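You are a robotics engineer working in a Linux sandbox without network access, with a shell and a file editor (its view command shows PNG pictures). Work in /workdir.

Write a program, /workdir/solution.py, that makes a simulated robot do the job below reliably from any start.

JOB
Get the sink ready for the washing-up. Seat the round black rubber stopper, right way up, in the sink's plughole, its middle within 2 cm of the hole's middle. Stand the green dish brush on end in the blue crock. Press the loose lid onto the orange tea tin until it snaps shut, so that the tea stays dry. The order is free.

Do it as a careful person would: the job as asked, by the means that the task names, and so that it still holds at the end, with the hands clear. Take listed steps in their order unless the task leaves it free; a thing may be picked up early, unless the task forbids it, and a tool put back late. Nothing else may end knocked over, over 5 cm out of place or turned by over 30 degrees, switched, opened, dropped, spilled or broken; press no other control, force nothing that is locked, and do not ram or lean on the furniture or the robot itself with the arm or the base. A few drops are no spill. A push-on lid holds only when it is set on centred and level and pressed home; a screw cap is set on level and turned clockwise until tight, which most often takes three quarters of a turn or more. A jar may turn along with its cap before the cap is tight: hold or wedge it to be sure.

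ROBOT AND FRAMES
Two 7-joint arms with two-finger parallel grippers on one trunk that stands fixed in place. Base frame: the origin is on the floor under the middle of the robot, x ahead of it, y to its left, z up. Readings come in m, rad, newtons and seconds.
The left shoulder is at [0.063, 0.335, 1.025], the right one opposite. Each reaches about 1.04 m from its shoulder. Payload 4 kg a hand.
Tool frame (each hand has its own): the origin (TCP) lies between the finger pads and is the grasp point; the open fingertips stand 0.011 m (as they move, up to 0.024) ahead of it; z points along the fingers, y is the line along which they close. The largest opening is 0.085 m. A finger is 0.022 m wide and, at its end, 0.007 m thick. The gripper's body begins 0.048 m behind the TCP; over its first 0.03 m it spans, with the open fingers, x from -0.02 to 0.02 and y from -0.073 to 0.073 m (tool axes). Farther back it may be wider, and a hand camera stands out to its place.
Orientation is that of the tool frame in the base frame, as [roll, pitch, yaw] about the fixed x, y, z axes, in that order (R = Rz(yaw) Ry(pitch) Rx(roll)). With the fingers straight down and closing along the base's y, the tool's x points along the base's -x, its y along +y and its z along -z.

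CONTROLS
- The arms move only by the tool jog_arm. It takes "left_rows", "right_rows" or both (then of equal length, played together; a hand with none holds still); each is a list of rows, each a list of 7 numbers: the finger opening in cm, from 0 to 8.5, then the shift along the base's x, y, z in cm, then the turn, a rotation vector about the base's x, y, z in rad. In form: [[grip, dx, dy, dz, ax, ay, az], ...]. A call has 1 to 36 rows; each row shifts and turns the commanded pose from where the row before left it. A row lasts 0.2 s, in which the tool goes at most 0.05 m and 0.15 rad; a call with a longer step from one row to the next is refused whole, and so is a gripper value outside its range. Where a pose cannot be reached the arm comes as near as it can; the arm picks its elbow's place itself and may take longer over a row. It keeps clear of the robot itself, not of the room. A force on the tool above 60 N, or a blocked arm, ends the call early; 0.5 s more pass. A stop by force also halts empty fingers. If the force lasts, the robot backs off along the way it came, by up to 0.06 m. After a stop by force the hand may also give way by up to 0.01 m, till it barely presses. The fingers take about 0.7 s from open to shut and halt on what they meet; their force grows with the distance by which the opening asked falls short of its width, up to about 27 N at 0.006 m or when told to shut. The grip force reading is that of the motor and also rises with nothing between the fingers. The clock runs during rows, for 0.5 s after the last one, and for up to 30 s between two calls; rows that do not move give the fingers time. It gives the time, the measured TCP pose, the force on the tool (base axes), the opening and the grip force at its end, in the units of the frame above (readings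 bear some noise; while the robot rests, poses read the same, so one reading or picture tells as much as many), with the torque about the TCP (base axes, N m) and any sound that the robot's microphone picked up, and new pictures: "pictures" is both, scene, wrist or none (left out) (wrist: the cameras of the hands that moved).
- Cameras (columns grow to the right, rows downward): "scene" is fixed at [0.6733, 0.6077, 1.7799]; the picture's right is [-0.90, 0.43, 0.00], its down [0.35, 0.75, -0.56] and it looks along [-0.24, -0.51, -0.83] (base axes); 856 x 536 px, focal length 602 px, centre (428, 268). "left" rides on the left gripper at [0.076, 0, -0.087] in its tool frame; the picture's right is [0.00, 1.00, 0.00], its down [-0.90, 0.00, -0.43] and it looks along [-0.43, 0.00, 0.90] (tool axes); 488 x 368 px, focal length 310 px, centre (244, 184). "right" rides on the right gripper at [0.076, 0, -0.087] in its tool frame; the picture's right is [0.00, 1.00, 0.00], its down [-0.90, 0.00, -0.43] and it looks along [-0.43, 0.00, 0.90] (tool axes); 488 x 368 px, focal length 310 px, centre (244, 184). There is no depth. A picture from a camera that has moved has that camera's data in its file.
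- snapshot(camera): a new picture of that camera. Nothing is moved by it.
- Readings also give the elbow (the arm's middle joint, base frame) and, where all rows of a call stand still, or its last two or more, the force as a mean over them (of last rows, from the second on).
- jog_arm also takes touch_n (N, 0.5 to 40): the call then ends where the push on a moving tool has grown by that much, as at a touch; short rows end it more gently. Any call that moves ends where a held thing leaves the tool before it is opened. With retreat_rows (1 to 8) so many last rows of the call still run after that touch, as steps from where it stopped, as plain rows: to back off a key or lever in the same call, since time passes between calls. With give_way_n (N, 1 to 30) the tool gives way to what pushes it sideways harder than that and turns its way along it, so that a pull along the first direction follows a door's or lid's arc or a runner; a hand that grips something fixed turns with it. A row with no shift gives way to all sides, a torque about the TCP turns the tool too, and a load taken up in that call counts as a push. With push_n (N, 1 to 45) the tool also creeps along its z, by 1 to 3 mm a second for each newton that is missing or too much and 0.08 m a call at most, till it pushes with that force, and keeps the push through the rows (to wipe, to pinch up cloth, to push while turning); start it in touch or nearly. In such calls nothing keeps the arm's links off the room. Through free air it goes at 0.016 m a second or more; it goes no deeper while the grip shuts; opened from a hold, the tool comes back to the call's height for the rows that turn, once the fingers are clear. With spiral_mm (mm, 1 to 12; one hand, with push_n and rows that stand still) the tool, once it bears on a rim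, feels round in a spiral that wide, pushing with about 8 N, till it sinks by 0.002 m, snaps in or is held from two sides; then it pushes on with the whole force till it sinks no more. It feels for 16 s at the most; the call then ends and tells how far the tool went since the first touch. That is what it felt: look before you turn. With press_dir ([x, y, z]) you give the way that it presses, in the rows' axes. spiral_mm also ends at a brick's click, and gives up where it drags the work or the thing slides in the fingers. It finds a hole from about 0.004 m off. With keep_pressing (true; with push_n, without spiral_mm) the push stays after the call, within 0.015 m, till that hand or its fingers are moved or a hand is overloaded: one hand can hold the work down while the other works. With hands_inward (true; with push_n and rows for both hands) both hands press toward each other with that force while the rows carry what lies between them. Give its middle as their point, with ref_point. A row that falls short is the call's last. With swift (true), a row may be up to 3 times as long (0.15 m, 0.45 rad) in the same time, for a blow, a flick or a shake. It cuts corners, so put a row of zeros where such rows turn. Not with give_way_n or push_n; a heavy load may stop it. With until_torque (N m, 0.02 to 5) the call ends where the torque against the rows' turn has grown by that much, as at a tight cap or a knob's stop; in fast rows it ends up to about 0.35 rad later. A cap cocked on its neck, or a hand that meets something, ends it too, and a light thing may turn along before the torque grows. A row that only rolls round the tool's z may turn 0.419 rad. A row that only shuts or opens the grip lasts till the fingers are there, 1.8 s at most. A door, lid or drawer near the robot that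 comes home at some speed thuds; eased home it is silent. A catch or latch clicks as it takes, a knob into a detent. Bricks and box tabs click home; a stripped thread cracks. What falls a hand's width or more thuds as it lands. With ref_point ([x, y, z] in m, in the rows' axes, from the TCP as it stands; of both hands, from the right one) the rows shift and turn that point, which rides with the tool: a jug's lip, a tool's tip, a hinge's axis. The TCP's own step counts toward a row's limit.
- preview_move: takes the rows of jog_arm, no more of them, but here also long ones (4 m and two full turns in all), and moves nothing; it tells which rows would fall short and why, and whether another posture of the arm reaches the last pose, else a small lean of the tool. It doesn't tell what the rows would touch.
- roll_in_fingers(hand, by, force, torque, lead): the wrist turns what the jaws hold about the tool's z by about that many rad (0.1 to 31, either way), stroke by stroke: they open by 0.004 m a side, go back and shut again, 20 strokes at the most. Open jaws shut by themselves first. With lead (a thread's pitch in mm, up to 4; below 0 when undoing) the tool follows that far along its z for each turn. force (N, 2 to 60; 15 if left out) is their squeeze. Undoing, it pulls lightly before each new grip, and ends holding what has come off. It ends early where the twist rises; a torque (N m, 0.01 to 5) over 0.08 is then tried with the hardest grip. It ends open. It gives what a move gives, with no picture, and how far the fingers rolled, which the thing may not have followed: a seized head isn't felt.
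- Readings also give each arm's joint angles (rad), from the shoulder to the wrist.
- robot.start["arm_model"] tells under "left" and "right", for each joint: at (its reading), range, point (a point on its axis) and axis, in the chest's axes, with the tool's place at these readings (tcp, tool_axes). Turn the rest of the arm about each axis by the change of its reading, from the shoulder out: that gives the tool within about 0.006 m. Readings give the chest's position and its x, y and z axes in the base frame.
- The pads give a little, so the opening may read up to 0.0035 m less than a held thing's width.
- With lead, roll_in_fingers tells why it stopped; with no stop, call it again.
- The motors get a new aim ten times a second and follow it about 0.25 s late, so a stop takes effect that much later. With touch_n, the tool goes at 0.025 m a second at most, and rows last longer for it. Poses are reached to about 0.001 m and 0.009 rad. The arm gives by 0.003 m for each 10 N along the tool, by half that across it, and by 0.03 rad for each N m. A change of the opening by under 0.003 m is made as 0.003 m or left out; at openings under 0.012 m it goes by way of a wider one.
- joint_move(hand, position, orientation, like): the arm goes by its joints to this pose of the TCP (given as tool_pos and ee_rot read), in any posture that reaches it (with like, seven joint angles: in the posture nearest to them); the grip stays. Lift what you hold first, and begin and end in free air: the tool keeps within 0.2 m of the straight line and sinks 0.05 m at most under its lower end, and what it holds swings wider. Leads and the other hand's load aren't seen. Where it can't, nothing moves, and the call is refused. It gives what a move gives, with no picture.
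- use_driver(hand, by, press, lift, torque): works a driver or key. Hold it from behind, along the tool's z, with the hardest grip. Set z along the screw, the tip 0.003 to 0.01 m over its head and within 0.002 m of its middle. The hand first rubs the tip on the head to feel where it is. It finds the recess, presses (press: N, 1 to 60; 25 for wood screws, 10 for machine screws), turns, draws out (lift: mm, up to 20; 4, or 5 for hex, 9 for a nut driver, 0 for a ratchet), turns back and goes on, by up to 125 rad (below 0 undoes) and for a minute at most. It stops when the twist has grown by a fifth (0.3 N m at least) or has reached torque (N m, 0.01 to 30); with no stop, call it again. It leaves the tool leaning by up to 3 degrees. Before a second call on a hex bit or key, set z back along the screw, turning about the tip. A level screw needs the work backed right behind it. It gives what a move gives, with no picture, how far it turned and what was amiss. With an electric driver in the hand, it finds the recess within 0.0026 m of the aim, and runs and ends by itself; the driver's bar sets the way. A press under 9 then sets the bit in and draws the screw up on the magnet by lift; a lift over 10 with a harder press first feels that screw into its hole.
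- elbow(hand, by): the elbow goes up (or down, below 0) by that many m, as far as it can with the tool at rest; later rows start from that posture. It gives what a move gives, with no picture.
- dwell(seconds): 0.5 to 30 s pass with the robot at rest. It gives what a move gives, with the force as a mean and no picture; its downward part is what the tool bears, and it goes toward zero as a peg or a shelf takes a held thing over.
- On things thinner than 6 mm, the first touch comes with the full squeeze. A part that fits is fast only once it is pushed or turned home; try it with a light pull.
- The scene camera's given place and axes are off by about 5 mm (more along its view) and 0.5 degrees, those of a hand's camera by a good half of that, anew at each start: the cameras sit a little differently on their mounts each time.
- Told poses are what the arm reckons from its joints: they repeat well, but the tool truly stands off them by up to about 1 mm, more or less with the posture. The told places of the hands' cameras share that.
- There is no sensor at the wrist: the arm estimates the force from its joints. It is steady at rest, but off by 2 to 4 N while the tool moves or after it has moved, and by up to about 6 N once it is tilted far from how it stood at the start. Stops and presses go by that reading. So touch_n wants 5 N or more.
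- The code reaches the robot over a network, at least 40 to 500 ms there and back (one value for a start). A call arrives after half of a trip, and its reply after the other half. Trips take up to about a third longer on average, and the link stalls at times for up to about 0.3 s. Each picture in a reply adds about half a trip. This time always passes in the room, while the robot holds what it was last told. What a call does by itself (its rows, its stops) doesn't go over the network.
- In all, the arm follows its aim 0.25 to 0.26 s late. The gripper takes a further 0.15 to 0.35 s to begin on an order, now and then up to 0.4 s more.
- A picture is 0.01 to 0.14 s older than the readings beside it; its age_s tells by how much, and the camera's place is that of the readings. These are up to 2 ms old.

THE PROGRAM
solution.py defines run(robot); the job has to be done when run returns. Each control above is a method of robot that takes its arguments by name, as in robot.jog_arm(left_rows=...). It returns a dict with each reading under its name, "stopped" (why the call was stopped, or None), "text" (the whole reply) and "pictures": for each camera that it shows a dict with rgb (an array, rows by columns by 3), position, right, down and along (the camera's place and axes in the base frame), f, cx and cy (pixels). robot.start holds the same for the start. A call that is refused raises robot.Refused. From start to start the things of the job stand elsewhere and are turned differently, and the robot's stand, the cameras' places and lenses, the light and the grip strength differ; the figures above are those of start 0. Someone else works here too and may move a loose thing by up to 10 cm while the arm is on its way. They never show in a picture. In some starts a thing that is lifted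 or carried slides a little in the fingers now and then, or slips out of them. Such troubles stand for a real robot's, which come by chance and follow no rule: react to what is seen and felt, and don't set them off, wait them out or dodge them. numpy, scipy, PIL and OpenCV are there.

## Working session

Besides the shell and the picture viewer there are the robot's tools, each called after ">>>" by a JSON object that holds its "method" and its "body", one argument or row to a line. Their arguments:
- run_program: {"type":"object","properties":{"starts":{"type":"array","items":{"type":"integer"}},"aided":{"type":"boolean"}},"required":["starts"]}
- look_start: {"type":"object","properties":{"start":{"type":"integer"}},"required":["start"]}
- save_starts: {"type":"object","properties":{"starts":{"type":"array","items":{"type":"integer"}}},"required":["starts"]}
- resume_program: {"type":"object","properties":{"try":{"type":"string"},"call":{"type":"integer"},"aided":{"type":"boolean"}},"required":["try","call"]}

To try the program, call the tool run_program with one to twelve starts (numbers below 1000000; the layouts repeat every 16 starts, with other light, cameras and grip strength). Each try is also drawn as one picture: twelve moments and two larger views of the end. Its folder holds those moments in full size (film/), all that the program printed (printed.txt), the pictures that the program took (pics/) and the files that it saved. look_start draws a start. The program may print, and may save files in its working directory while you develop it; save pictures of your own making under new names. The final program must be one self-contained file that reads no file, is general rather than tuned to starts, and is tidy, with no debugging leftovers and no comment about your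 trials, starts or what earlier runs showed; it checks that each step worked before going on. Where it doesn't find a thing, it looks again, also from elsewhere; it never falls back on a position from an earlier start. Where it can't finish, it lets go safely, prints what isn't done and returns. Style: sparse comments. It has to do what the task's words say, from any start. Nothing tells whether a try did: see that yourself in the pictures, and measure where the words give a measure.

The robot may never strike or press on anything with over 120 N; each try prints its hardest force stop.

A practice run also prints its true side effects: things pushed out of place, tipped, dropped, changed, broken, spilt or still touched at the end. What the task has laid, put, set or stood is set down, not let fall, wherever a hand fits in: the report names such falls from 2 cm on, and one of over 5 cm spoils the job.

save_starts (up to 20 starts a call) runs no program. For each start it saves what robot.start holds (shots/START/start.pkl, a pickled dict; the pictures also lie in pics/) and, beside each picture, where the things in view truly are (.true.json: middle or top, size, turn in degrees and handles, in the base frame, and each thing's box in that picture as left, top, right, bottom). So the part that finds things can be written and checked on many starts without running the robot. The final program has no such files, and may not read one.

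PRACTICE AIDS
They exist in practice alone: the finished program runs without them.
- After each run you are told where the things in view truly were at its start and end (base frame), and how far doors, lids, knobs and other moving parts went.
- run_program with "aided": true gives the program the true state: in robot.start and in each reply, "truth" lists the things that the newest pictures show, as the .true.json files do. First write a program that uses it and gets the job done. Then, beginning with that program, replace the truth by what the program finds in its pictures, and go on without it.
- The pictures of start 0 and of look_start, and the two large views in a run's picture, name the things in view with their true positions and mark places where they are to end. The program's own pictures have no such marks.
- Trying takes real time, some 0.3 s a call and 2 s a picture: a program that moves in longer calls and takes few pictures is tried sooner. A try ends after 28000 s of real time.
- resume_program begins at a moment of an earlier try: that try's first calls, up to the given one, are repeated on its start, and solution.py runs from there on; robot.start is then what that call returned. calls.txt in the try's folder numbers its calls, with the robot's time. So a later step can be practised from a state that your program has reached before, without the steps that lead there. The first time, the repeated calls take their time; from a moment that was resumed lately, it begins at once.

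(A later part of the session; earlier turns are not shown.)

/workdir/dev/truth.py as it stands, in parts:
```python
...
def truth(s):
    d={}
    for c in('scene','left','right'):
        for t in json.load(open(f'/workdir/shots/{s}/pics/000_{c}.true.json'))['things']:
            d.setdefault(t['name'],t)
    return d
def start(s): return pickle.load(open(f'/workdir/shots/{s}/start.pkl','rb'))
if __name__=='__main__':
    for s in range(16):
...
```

View /workdir/view/sc1.png

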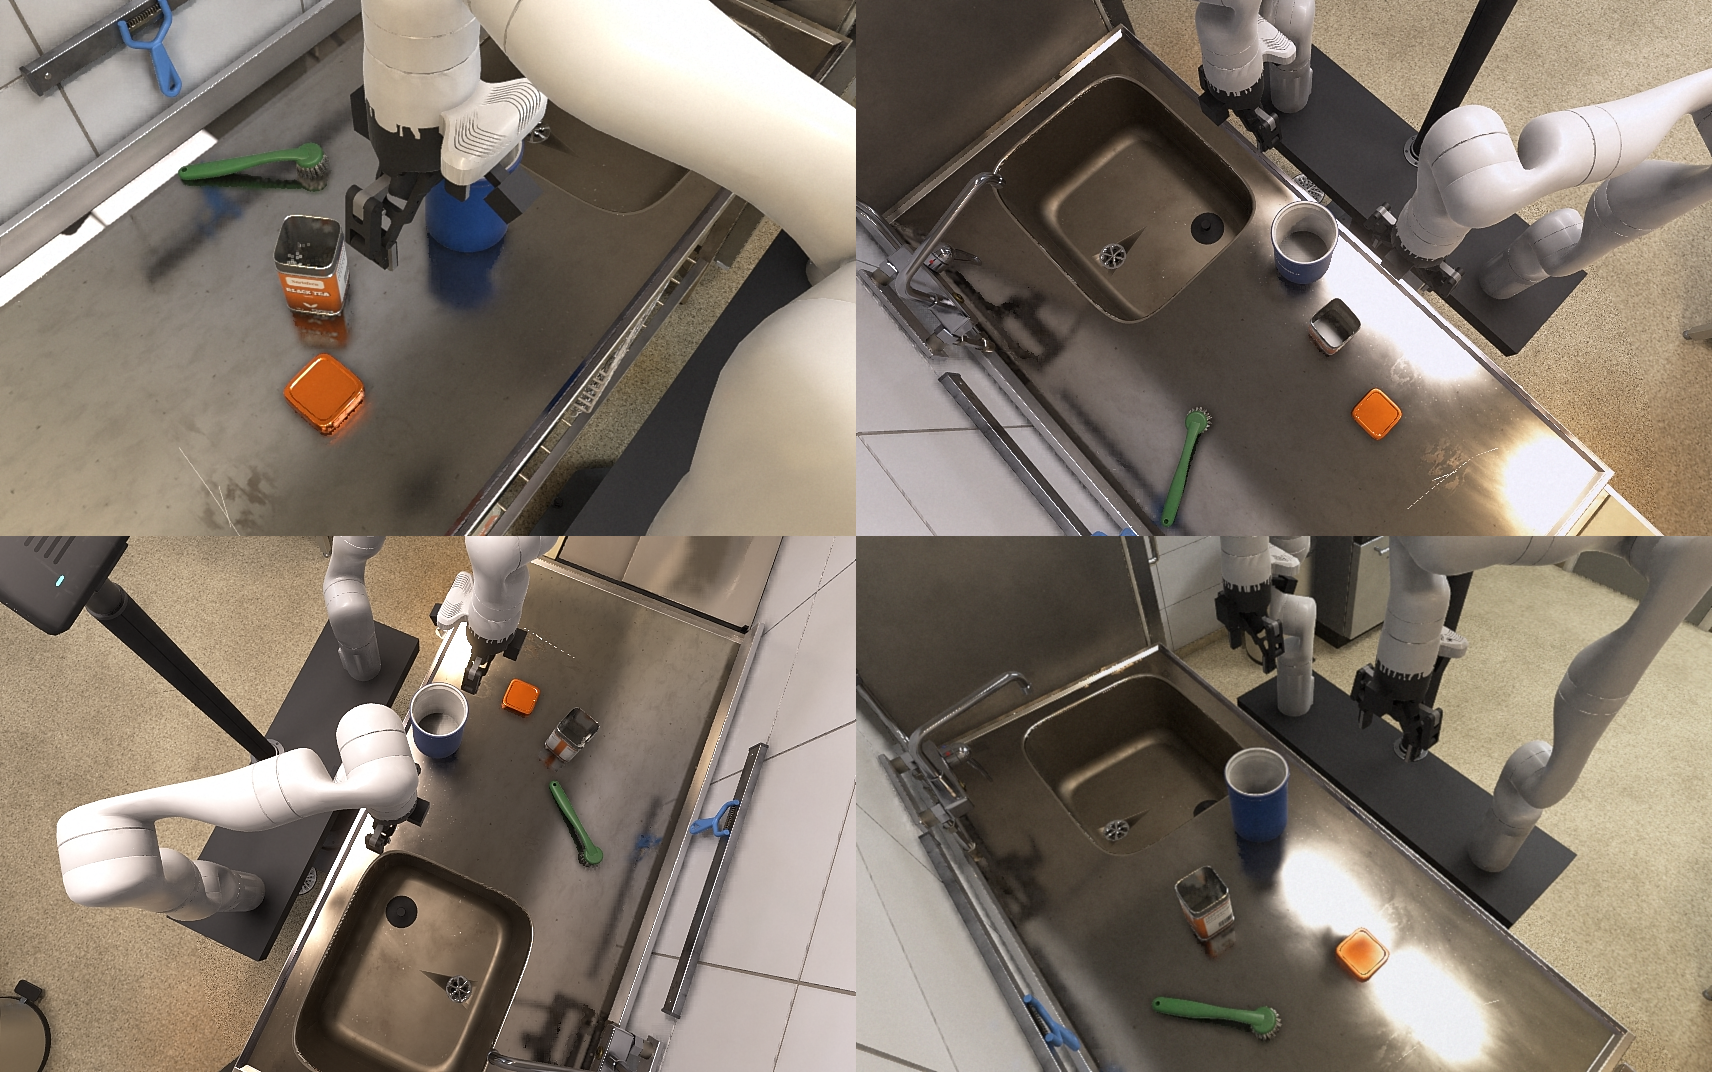

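View /workdir/view/left0.png

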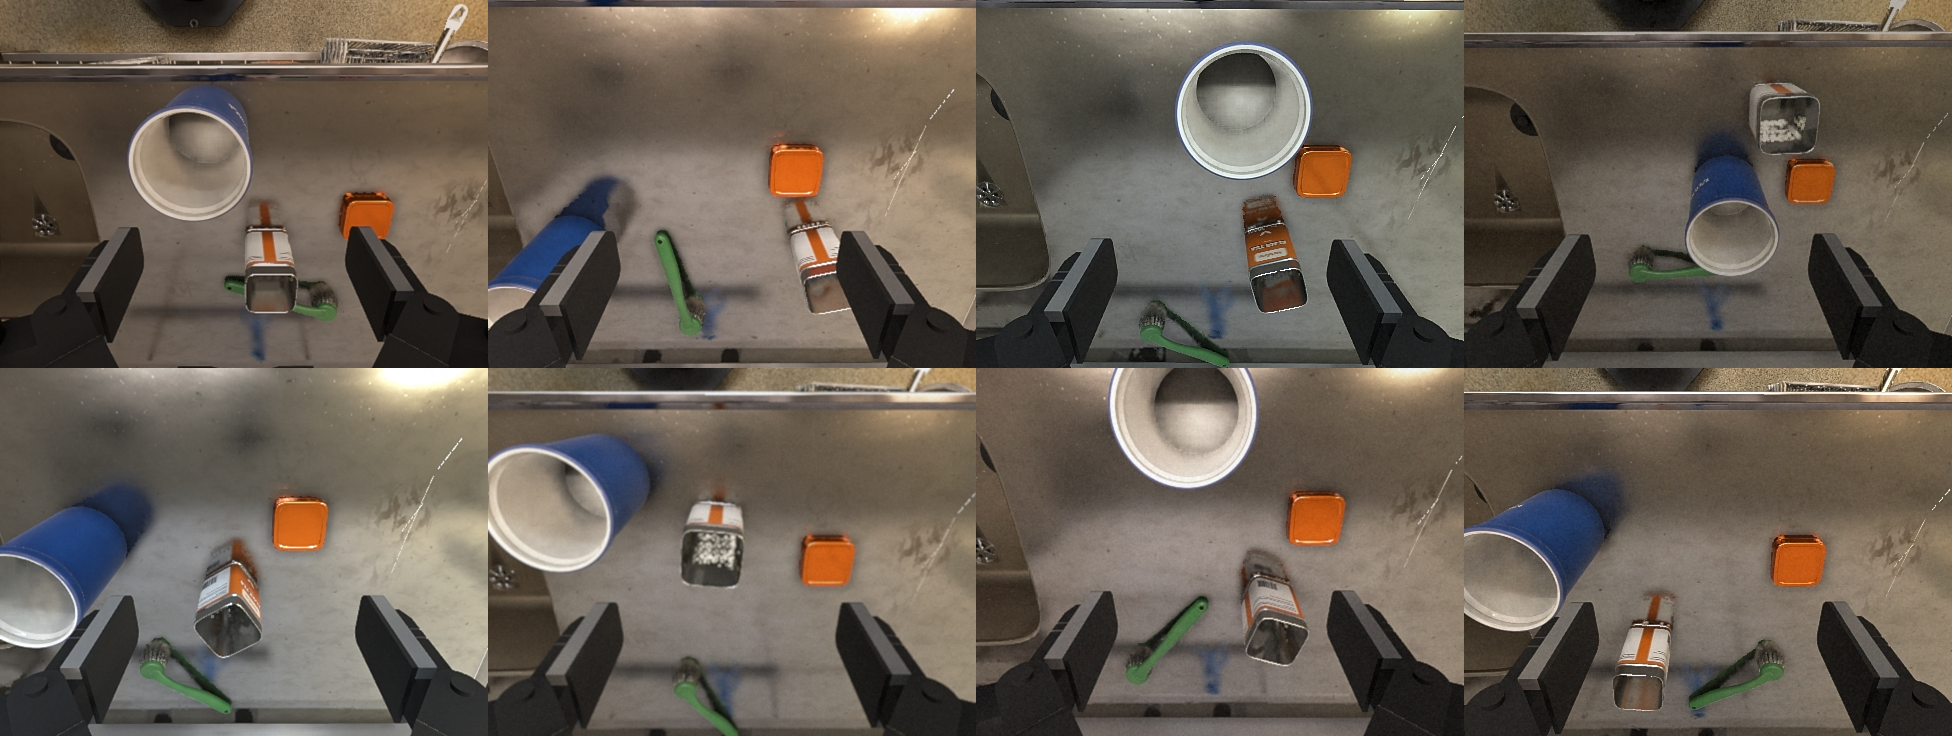

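View /workdir/view/right1.png

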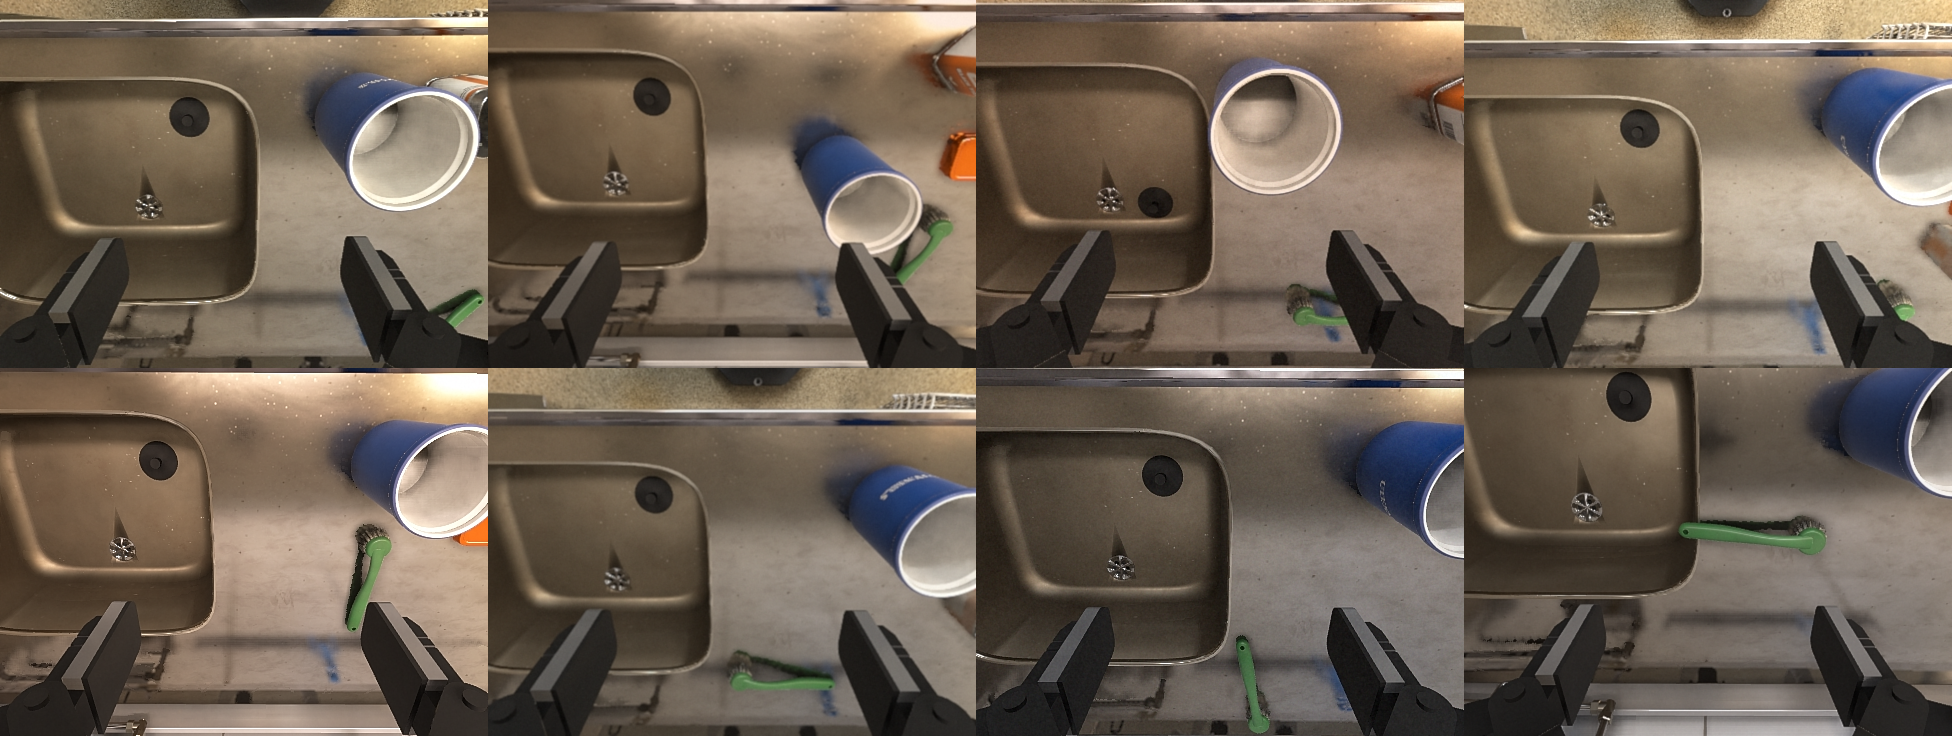

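```bash
cd /workdir; cat > dev/exp_base.py <<'E'
import numpy as np, pickle
from scipy.spatial.transform import Rotation as Rot
def rz(a): return Rot.from_rotvec([0,0,a]).as_matrix()
def rx(a): return Rot.from_rotvec([a,0,0]).as_matrix()
def ry(a): return Rot.from_rotvec([0,a,0]).as_matrix()
DOWN=np.diag([-1.,1,-1])
def down(yaw=0,tilt=0): return rz(yaw)@DOWN@ry(tilt)
class Bot:
    def __init__(s,robot):
        s.r=robot; s.last=robot.start; s.grip={h:(8.5 if robot.start[h+'_width']>0.083 else 0) for h in('left','right')}
    def pose(s,h):
        return np.array(s.last[h+'_tool_pos']),Rot.from_euler('xyz',s.last[h+'_ee_rot']).as_matrix()
    def go(s,h,p=None,R=None,grip=None,step=0.045,still=0,**kw):
        p0,R0=s.pose(h)
        p=p0 if p is None else np.array(p,float); R=R0 if R is None else R
        if grip is not None: s.grip[h]=grip
        d=p-p0; w=Rot.from_matrix(R@R0.T).as_rotvec()
        n=max(1,int(np.ceil(max(np.linalg.norm(d)/step,np.linalg.norm(w)/0.14))))
        rows=[[s.grip[h],*(d/n*100),*(w/n)]]*n+[[s.grip[h],0,0,0,0,0,0]]*still
        rows=[[float(v) for v in r] for r in rows]
        s.last=s.r.jog_arm(**{h+'_rows':rows},**kw)
        p1,R1=s.pose(h)
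        print(h,'->',p.round(4),'err',((p1-p)*1000).round(1),Rot.from_matrix(R1@R.T).as_rotvec().round(3),'stop',s.last['stopped'],'F',s.last[h+'_contact_force'],'w',s.last[h+'_width'],'t',s.last['time_s'])
        return s.last
    def cam_at(s,h,target,dist,R):
        c=np.array([0.076,0,-0.087]);a=np.array([-0.43,0,0.903])
        return s.go(h,np.array(target)-R@(c+a*dist),R,pictures='wrist')
def things(robot):
    return {t['name']:t for t in robot.start['truth']}
E
cat dev/exp_base.py > solution.py; cat >> solution.py <<'E'
def run(robot):
    b=Bot(robot); T=things(robot)
    print(T.keys())
    lid=np.array(T['lid']['centre']); tin=np.array(T['tea tin']['centre']); br=np.array(T['dish brush']['centre']); cr=np.array(T['utensil crock']['centre'])
    st=np.array(T['rubber sink stopper']['centre']); ho=np.array(T["sink's plughole"]['top'])
    b.go('left',lid+[0,0,0.3],down())
    r=b.go('left',lid+[0,0,0.12],down(),pictures='wrist'); print(r['text']); print(r.keys())
    b.go('left',lid+[0,0,0.05],down(),pictures='wrist')
    b.go('left',lid+[0,0,0.25],down())
    b.go('left',tin+[0,0,0.20],down(),pictures='wrist')
    b.go('left',tin+[0,0,0.11],down(),pictures='wrist')
    b.go('left',tin+[0,0,0.20],down())
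    b.go('left',br+[0,0,0.2],down(),pictures='wrist')
    b.go('left',br+[0,0.03,0.1],down(np.pi/2),pictures='wrist')
    b.go('left',br+[0,0,0.25],down())
    b.go('left',cr+[0,0,0.2],down(),pictures='wrist')
    b.go('left',[0.45,0.4,1.2],down())
    b.go('right',[0.5,-0.33,1.1],down(),pictures='wrist')
    b.go('right',[0.58,-0.33,0.9],down(),pictures='wrist')
    b.go('right',ho+[-0.03,0,0.12],down(),pictures='wrist')
    b.go('right',ho+[-0.0,0,0.05],down(),pictures='both')
    b.go('right',[0.58,-0.33,0.8],down())
    b.go('right',[0.58,-0.33,0.8],down(np.pi/2))
    b.go('right',st+[0.03,-0.03,0.12],down(np.pi*0.75),pictures='wrist')
    r=b.go('right',st+[0.01,-0.01,0.06],down(np.pi*0.75),pictures='both'); print(r['text'])
    print(robot.preview_move(right_rows=[[8.5,0,0,30,0,0,0],[8.5,60,0,0,0,0,0]]))
    b.go('right',st+[0.03,-0.03,0.4],down(np.pi*0.75))
E
```

```text
(no output)
```

>>> {"method": "run_program", "body": {
  "starts": [0],
  "aided": true
}}

```text
start 0: the program ran to its end; ended at 49 s after 22 calls; force stops 0; side effects: none; picture: runs/002_start0/film.png
truly, at the start (base frame, m): rubber sink stopper middle [0.47, -0.22, 0.627], turned -90.0 degrees; sink's plughole top [0.689, -0.337, 0.612], turned -90.0 degrees; dish brush middle [0.699, 0.24, 0.851], turned 76.0 degrees; utensil crock middle [0.377, 0.115, 0.912], turned -161.0 degrees; tea tin middle [0.591, 0.207, 0.888], turned 90.0 degrees; lid middle [0.53, 0.37, 0.841], turned -90.0 degrees
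truly, at the end (base frame, m): rubber sink stopper middle [0.47, -0.22, 0.627], turned -90.0 degrees; sink's plughole top [0.689, -0.337, 0.612], turned -90.0 degrees; dish brush middle [0.699, 0.24, 0.851], turned 76.0 degrees; utensil crock middle [0.377, 0.115, 0.912], turned -161.0 degrees; tea tin middle [0.591, 0.207, 0.888], turned 90.0 degrees; lid middle [0.53, 0.37, 0.841], turned -90.0 degrees; tap lever middle [0.878, -0.371, 1.007], turned to -0.0 degrees (shut 0.0, open 36.0); tap heat collar middle [0.901, -0.371, 1.022], turned to 0.0 degrees (shut 0.0, open 40.0); tap spout middle [0.833, -0.319, 1.132], turned to 0.0 degrees (shut 0.0, open -50.0)
truly, parts that move: tap spout turns from 0 (shut) to -50 (open) degrees: 0 at the start, 0 to 0 on the way, 0 at the end; tap lever turns from 0 (shut) to 36 (open) degrees: -0 at the start, -0 to -0 on the way, -0 at the end; tap heat collar turns from 0 (shut) to 40 (open) degrees: 0 at the start, 0 to 0 on the way, 0 at the end
ght_moment: [0.05, 0.14, -0.13]
right_width: 0.0852
right_gripper_force: 0.2
right_joint angles: [-0.597, 1.559, -1.784, 1.534, 1.562, 1.785, 3.056]
right_elbow: [0.4011, -0.5771, 1.036]
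right hand out of reach, approached as far as the arm can: row 1 (row 1: joint 7 at its end (1 is at the shoulder); short by 0.016 m and 0.14 rad)
right joints allow a turn about the tool's z of: [6.109, 0.0]
chest position: [0.0003, 0.0001, 1.0248]
chest axes: [[1.0, 0.0, 0.0], [0.0, 1.0, 0.0], [0.0, 0.0, 1.0]]
{'stopped': None, 'text': 'right hand would fall short: row 1, 2 (row 1: joint 6, 7 at its end (1 is at the shoulder); short by 0.18 m and 0.0 rad; no clear posture reaches the last pose from here)', 'right hand would fall short': 'row 1, 2 (row 1: joint 6, 7 at its end (1 is at the shoulder); short by 0.18 m and 0.0 rad; no clear posture reaches the last pose from here)', 'truth': [{'name': 'rubber sink stopper', 'centre': [0.47, -0.22, 0.627], 'size': [0.086, 0.086, 0.032], 'yaw': -90.0, 'tilt': 0, 'foot_top_z': [0.611, 0.643]}, {'name': "sink's plughole", 'top': [0.689, -0.337, 0.612], 'size': [0.1, 0.1], 'yaw': -90.0}, {'name': 'dish brush', 'centre': [0.699, 0.24, 0.851], 'size': [0.22, 0.05, 0.039], 'yaw': 76.0, 'tilt': 0, 'foot_top_z': [0.832, 0.871], 'handles': [[0.686, 0.184, 0.845]]}, {'name': 'utensil crock', 'centre': [0.377, 0.115, 0.912], 'size': [0.125, 0.122, 0.16], 'yaw': -161.0, 'tilt': 0, 'foot_top_z': [0.832, 0.992]}, {'name': 'tea tin', 'centre': [0.591, 0.207, 0.888], 'size': [0.074, 0.074, 0.113], 'yaw': 90.0, 'tilt': 0, 'foot_top_z': [0.832, 0.945]}, {'name': 'lid', 'centre': [0.53, 0.37, 0.841], 'size': [0.082, 0.082, 0.018], 'yaw': -90.0, 'tilt': 0, 'foot_top_z': [0.832, 0.85]}, {'name': 'tap lever', 'centre': [0.878, -0.371, 1.007], 'handles': [[0.868, -0.371, 0.947]], 'moves': 'turns', 'axis': [0.0, 1.0, 0.0], 'pivot': [0.889, -0.371, 1.022], 'now': -0.0, 'shut_open': [0.0, 36.0]}, {'name': 'tap heat collar', 'centre': [0.901, -0.371,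 1.022], 'handles': [[0.899, -0.371, 1.022]], 'moves': 'turns', 'axis': [1.0, 0.0, 0.0], 'pivot': [0.911, -0.371, 1.022], 'now': 0.0, 'shut_open': [0.0, 40.0]}, {'name': 'tap spout', 'centre': [0.833, -0.319, 1.132], 'handles': [[0.81, -0.325, 1.147]], 'moves': 'turns', 'axis': [0.0, 0.0, 1.0], 'pivot': [0.934, -0.289, 1.075], 'now': 0.0, 'shut_open': [0.0, -50.0]}], 'pictures': {}}
right -> [ 0.5   -0.25   1.027] err [  79.9  -80.  -227.4] [-0.002  0.004 -1.501] stop None F [0.3, -0.5, 0.9] w 0.0852 t 48.8
```

```bash
cd /workdir; R=runs/002_start0; ls $R $R/pics; cat $R/printed.txt | cut -c1-260 | head -70; cat $R/calls.txt | cut -c1-200| head -8
cat > dev/mont.py <<'E'
import sys,cv2,numpy as np,glob
def mont(ims,cols,out,scale=1,labels=None):
    h=max(i.shape[0] for i in ims);w=max(i.shape[1] for i in ims)
    rows=(len(ims)+cols-1)//cols
    M=np.zeros((rows*h,cols*w,3),np.uint8)
    for k,i in enumerate(ims):
        i=i.copy()
        if labels: cv2.putText(i,labels[k],(3,14),0,0.5,(0,255,255),1)
        M[k//cols*h:k//cols*h+i.shape[0],k%cols*w:k%cols*w+i.shape[1]]=i
    if scale!=1: M=cv2.resize(M,None,fx=scale,fy=scale,interpolation=cv2.INTER_CUBIC if scale>1 else cv2.INTER_AREA)
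    cv2.imwrite(out,M)
if __name__=='__main__':
    cols=int(sys.argv[1]);scale=float(sys.argv[2]);fs=sys.argv[3:]
    mont([cv2.imread(f) for f in fs],cols,'/workdir/view/m.png',scale,[f.split('/')[-3][-8:]+'/'+f.split('/')[-1][:-4] for f in fs])
E
python3 dev/mont.py 3 1.3 $(ls $R/pics/*left.png | tail -n +2)
```

```text
runs/002_start0:
calls.txt
film
film.png
pics
printed.txt
solution.py

runs/002_start0/pics:
000_left.json
000_left.png
000_right.json
000_right.png
000_scene.json
000_scene.png
002_left.json
002_left.png
004_left.json
004_left.png
006_left.json
006_left.png
008_left.json
008_left.png
010_left.json
010_left.png
012_left.json
012_left.png
015_left.json
015_left.png
018_right.json
018_right.png
019_right.json
019_right.png
020_right.json
020_right.png
022_right.json
022_right.png
022_scene.json
022_scene.png
026_right.json
026_right.png
027_right.json
027_right.png
027_scene.json
027_scene.png
dict_keys(['rubber sink stopper', "sink's plughole", 'dish brush', 'utensil crock', 'tea tin', 'lid'])
left -> [0.53  0.37  1.141] err [-0.8 -1.   0.4] [-0.001  0.    -0.   ] stop None F [-0.2, -0.1, 1.6] w 0.0852 t 3.2
left -> [0.53  0.37  0.961] err [ 1.5  2.3 -0.1] [-0.001  0.    -0.   ] stop None F [0.4, 0.0, 0.6] w 0.0852 t 5.8
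time_s: 5.8
left_tool_pos: [0.5315, 0.3723, 0.9609]
left_ee_rot: [-3.141, 0.0, -3.142]
left_contact_force: [0.4, 0.0, 0.6]
left_moment: [0.09, -0.06, 0.1]
left_width: 0.0852
left_gripper_force: 0.0
left_joint angles: [-0.443, 0.527, -0.552, 1.524, 0.29, 1.175, 2.981]
left_elbow: [0.2459, 0.4252, 1.3901]
right_tool_pos: [0.3554, -0.1232, 1.1828]
right_ee_rot: [3.141, 0.0, -3.142]
right_contact_force: [1.3, 0.0, 0.3]
right_moment: [0.01, 0.18, -0.02]
right_width: 0.0852
right_gripper_force: 0.1
right_joint angles: [0.583, 0.12, -0.028, 1.292, 0.003, 1.73, 2.531]
right_elbow: [0.105, -0.3069, 1.4429]
left joints allow a turn about the tool's z of: [0.698, -6.283]
chest position: [0.0003, 0.0001, 1.0248]
chest axes: [[1.0, 0.0, 0.0], [0.0, 1.0, 0.0], [0.0, 0.0, 1.0]]
dict_keys(['stopped', 'text', 'time_s', 'left_tool_pos', 'left_ee_rot', 'left_contact_force', 'left_moment', 'left_width', 'left_gripper_force', 'left_joint angles', 'left_elbow', 'right_tool_pos', 'right_ee_rot', 'right_contact_force', 'right_moment', 'right_
left -> [0.53  0.37  0.891] err [-0.1 -1.   0.7] [-0.001  0.    -0.   ] stop None F [0.4, -0.2, 0.0] w 0.0852 t 7.3
left -> [0.53  0.37  1.091] err [-0.3 -0.4  0.3] [-0.001  0.    -0.   ] stop None F [-1.4, 0.1, 1.3] w 0.0852 t 9.5
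left -> [0.591 0.207 1.088] err [ 0.5  0.5 -1.3] [0.004 0.003 0.002] stop None F [-1.2, 0.6, 1.8] w 0.0852 t 11.2
left -> [0.591 0.207 0.998] err [-0.1 -0.5  0.7] [-0.     0.    -0.001] stop None F [-0.4, 1.5, 1.3] w 0.0852 t 12.7
left -> [0.591 0.207 1.088] err [-0.4  0.4 -0.9] [-0.     0.    -0.001] stop None F [-0.3, 0.6, 1.2] w 0.0852 t 15.0
left -> [0.699 0.24  1.051] err [-0.4 -0.3  0.5] [-0.002  0.002 -0.002] stop None F [-0.9, -0.1, 0.1] w 0.0852 t 16.8
left -> [0.699 0.27  0.951] err [-0.1  0.5 -1.2] [ 0.005  0.004 -0.   ] stop None F [-0.6, -0.9, -0.1] w 0.0852 t 20.5
left -> [0.699 0.24  1.101] err [ -2.1   4.7 -26. ] [-0.001 -0.003  0.262] stop None F [1.0, 0.7, 0.1] w 0.0852 t 24.4
left -> [0.377 0.115 1.112] err [-1.1  0.6 -0.5] [-0.001 -0.005  0.004] stop None F [-0.1, 0.2, 1.6] w 0.0852 t 27.8
left -> [0.45 0.4  1.2 ] err [ 0.4 -1.3  0.1] [0.002 0.004 0.004] stop None F [0.8, 1.0, 1.5] w 0.0852 t 31.2
right -> [ 0.5  -0.33  1.1 ] err [-0.3 -0.2  0.4] [ 0.004  0.002 -0.001] stop None F [0.9, 0.7, 0.7] w 0.0852 t 33.5
right -> [ 0.58 -0.33  0.9 ] err [ 0.2 -0.3 -0.2] [-0.004  0.    -0.   ] stop None F [0.3, 2.0, 0.8] w 0.0852 t 35.6
right -> [ 0.659 -0.337  0.732] err [ 1.2  0.4 -0.8] [-0.004  0.    -0.   ] stop None F [0.8, 0.2, 1.7] w 0.0852 t 37.7
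right -> [ 0.689 -0.337  0.662] err [-0.1 -0.2  1.1] [-0.001 -0.002  0.001] stop None F [3.4, 0.9, 0.3] w 0.0852 t 39.2
right -> [ 0.58 -0.33  0.8 ] err [-1.1 -0.3 -1. ] [ 0.002 -0.004  0.001] stop None F [0.3, 1.1, 1.4] w 0.0852 t 41.4
right -> [ 0.58 -0.33  0.8 ] err [0.3 0.1 0. ] [ 0.001  0.003 -0.717] stop None F [0.0, -0.6, 0.9] w 0.0852 t 44.2
right -> [ 0.5   -0.25   0.747] err [ 79.8 -79.9  52.7] [-0.002  0.004 -1.501] stop None F [0.2, -0.7, 0.9] w 0.0852 t 45.4
right -> [ 0.48  -0.23   0.687] err [  99.8 -100.   112.6] [-0.002  0.004 -1.501] stop None F [0.3, -0.5, 1.0] w 0.0852 t 46.8
time_s: 46.8
left_tool_pos: [0.4507, 0.3986, 1.1998]
left_ee_rot: [3.14, -0.004, -3.138]
left_contact_force: [-0.1, 0.3, -0.5]
left_moment: [0.0, -0.01, 0.05]
left_width: 0.0852
left_gripper_force: 0.1
left_joint angles: [-0.775, 0.34, -0.97, 1.089, 0.291, 1.847, 3.053]
left_elbow: [0.1509, 0.431, 1.4228]
right_tool_pos: [0.5798, -0.33, 0.7996]
right_ee_rot: [3.138, -0.002, -2.286]
right_contact_force: [0.3, -0.5, 1.0]
right_moment: [0.05, 0.14, -0.13]
right_width: 0.0852
right_gripper_force: 0.2
right_joint angles: [-0.597, 1.559, -1.784, 1.534, 1.562, 1.785, 3.056]
right_elbow: [0.4011, -0.5771, 1.036]
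right hand out of reach, approached as far as the arm can: row 1 (row 1: joint 7 at its end (1 is at the shoulder); short by 0.016 m and 0.14 rad)
right joints allow a turn about the tool's z of: [6.109, 0.0]
chest position: [0.0003, 0.0001, 1.0248]
chest axes: [[1.0, 0.0, 0.0], [0.0, 1.0, 0.0], [0.0, 0.0, 1.0]]
{'stopped': None, 'text': 'right hand would fall short: row 1, 2 (row 1: joint 6, 7 at its end (1 is at the shoulder); short by 0.18 m and 0.0 rad; no clear posture reaches the last pose from here)', 'right hand would fall short': 'row 1, 2 (row 1: joint 6, 7 
right -> [ 0.5   -0.25   1.027] err [  79.9  -80.  -227.4] [-0.002  0.004 -1.501] stop None F [0.3, -0.5, 0.9] w 0.0852 t 48.8
1 3.2 s jog_arm
2 5.8 s jog_arm
3 7.3 s jog_arm
4 9.5 s jog_arm
5 11.2 s jog_arm
6 12.7 s jog_arm
7 15.0 s jog_arm
8 16.8 s jog_arm
```

View /workdir/view/m.png

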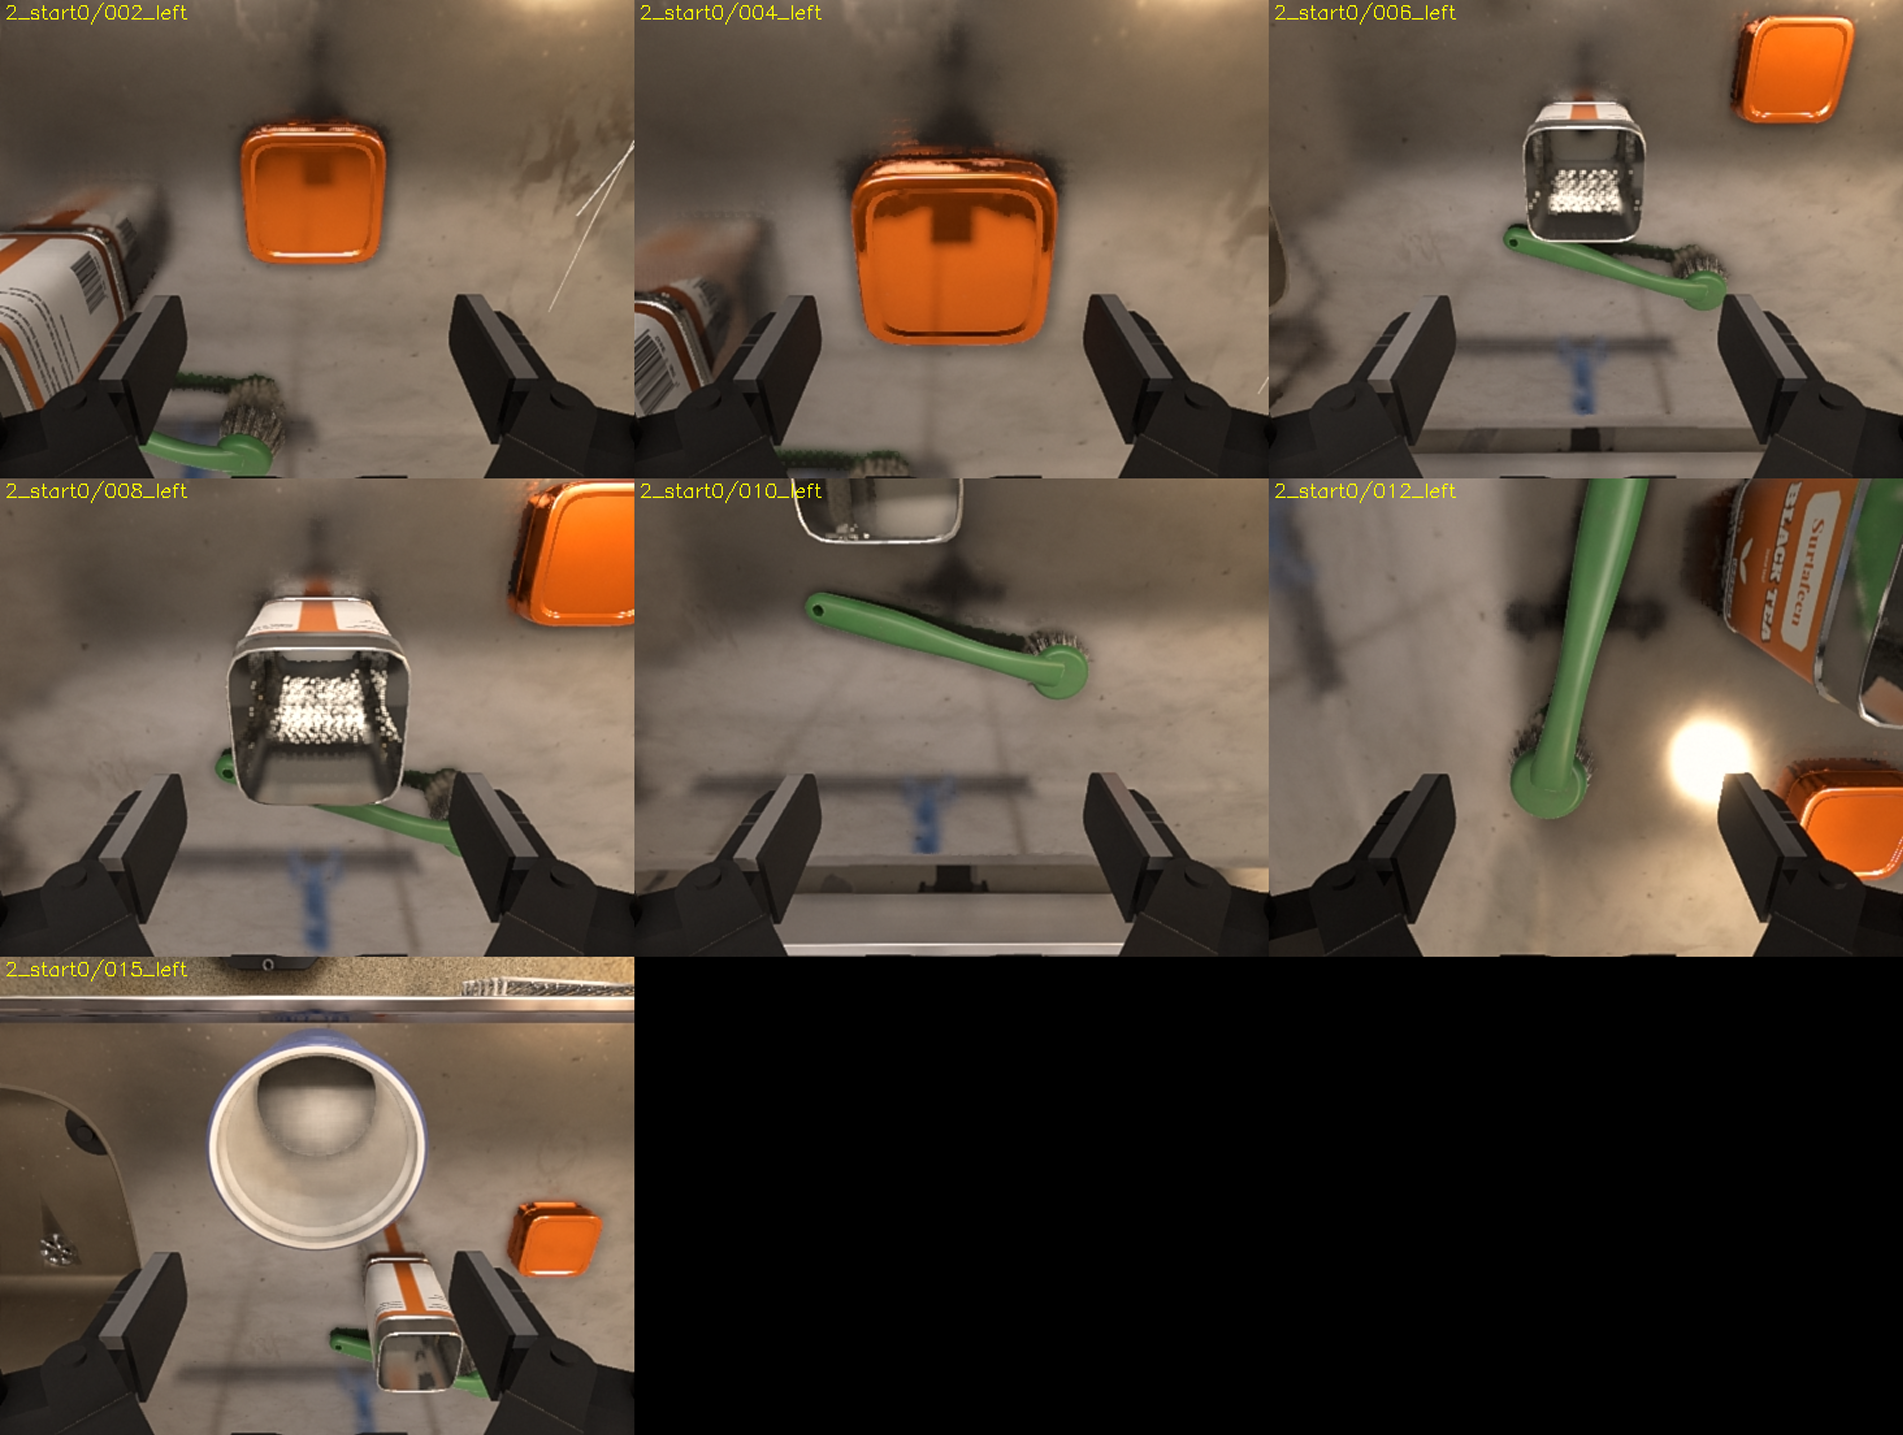

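```bash
cd /workdir; R=runs/002_start0; python3 dev/mont.py 3 1.2 $(ls $R/pics/*right.png | tail -n +2); cp view/m.png view/m2.png;  python3 dev/mont.py 2 1 $(ls $R/pics/*scene.png | tail -n +2)
```

```text
(no output)
```

View /workdir/view/m2.png

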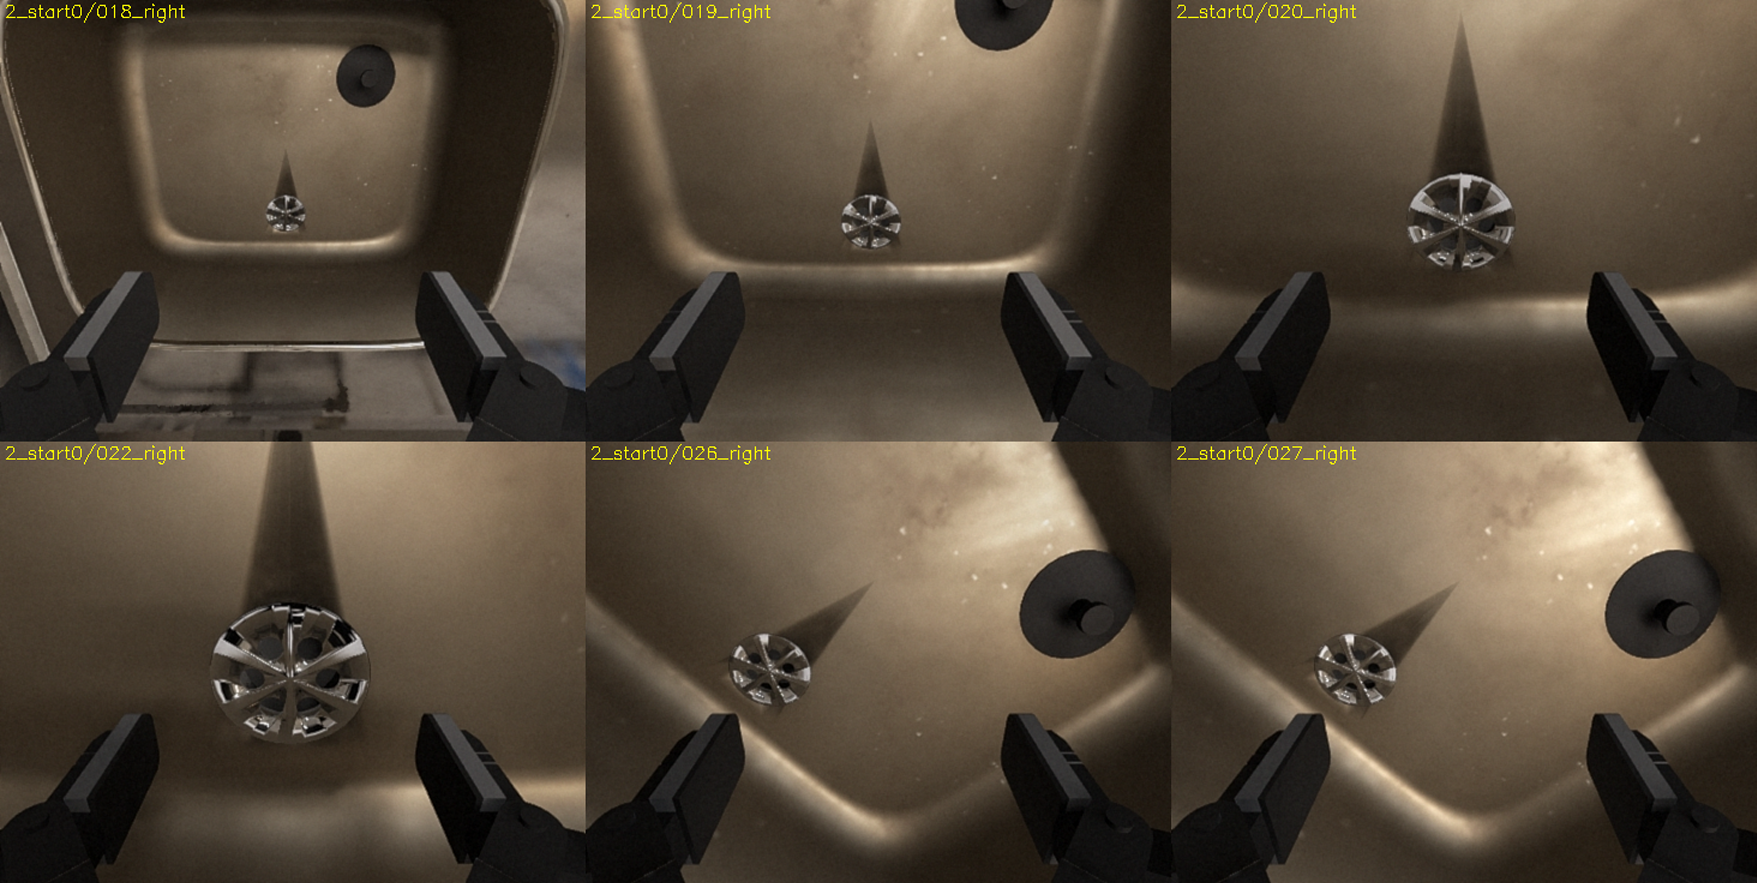

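View /workdir/view/m.png

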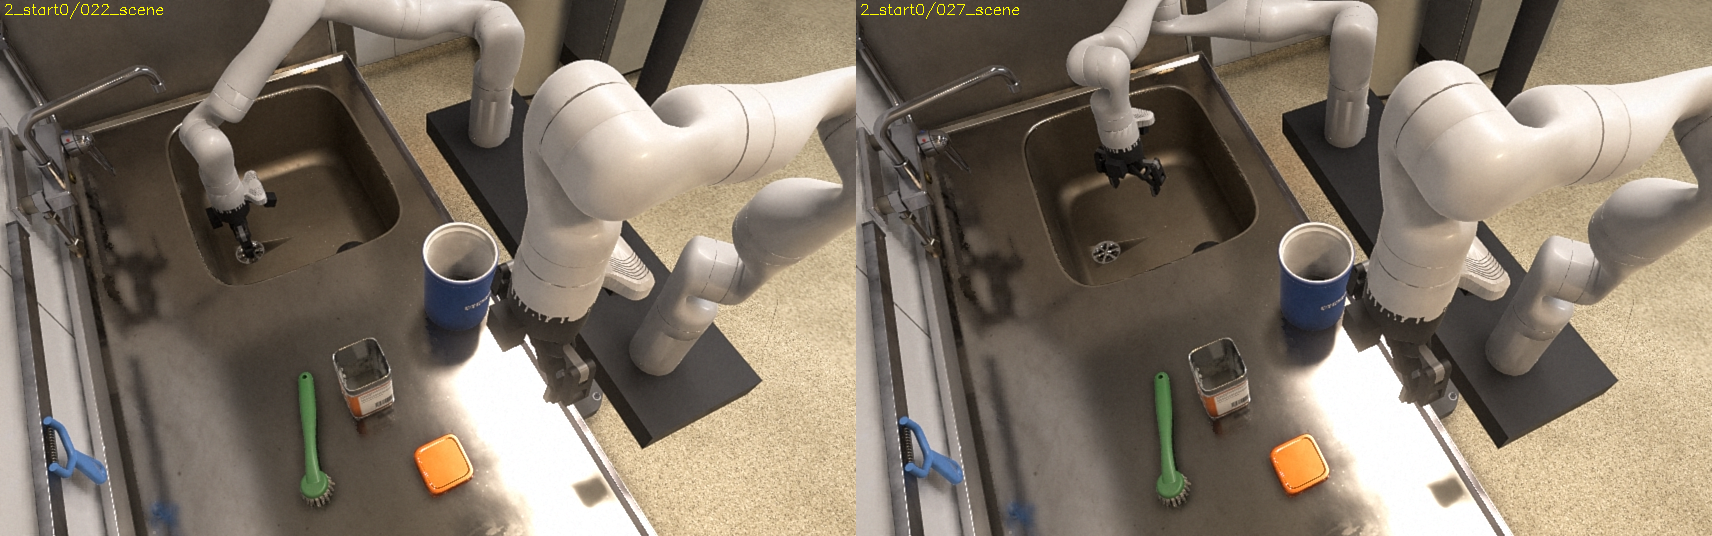

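```bash
cd /workdir; cat > dev/util.py <<'E'
import json,cv2,numpy as np
def load(f):
    d=json.load(open(f[:-4]+'.json')); d={k:(np.array(v) if isinstance(v,list) else v) for k,v in d.items()}
    d['rgb']=cv2.imread(f)[...,::-1].copy(); return d
def proj(p,X):
    d=np.asarray(X,float)-p['position']; z=d@p['along']
    return np.stack([p['cx']+p['f']*(d@p['right'])/z,p['cy']+p['f']*(d@p['down'])/z],-1)
def ray(p,u,v):
    return p['along']+p['right']*(u-p['cx'])/p['f']+p['down']*(v-p['cy'])/p['f']
def hit(p,u,v,z):
    r=ray(p,u,v); return p['position']+r*(z-p['position'][2])/r[2]
def ortho(p,z,x0,x1,y0,y1,res):
    xs=np.arange(x1,x0,-res);ys=np.arange(y1,y0,-res)
    X=np.stack([*np.meshgrid(xs,ys,indexing='ij'),np.full((len(xs),len(ys)),z)],-1)
    uv=proj(p,X).astype(np.float32)-0.5
    return cv2.remap(p['rgb'],uv[...,0],uv[...,1],cv2.INTER_CUBIC)
E
cat > dev/o1.py <<'E'
from util import *; from truth import *; from mont import mont
ims=[]
for s in (14,3,15,2):
    p=start(s)['pictures']['scene']; h=truth(s)["sink's plughole"]['top']
    o=ortho(p,0.832,h[0]-0.6,h[0]+0.5,h[1]-0.5,h[1]+1.3,0.002)[...,::-1].copy()
    for i,x in enumerate(np.arange(0.5,-0.6,-0.1)):
        cv2.line(o,(0,i*50),(2000,i*50),(0,255,0),1) ; cv2.putText(o,'%.1f'%x,(0,i*50+12),0,0.4,(0,255,255))
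    for i,y in enumerate(np.arange(1.3,-0.5,-0.1)):
        cv2.line(o,(i*50,0),(i*50,2000),(0,255,0),1); cv2.putText(o,'%.1f'%y,(i*50,25),0,0.4,(0,255,255))
    ims.append(o)
mont(ims,2,'/workdir/view/m.png')
E
cd dev; python3 o1.py
```

```text
(no output)
```

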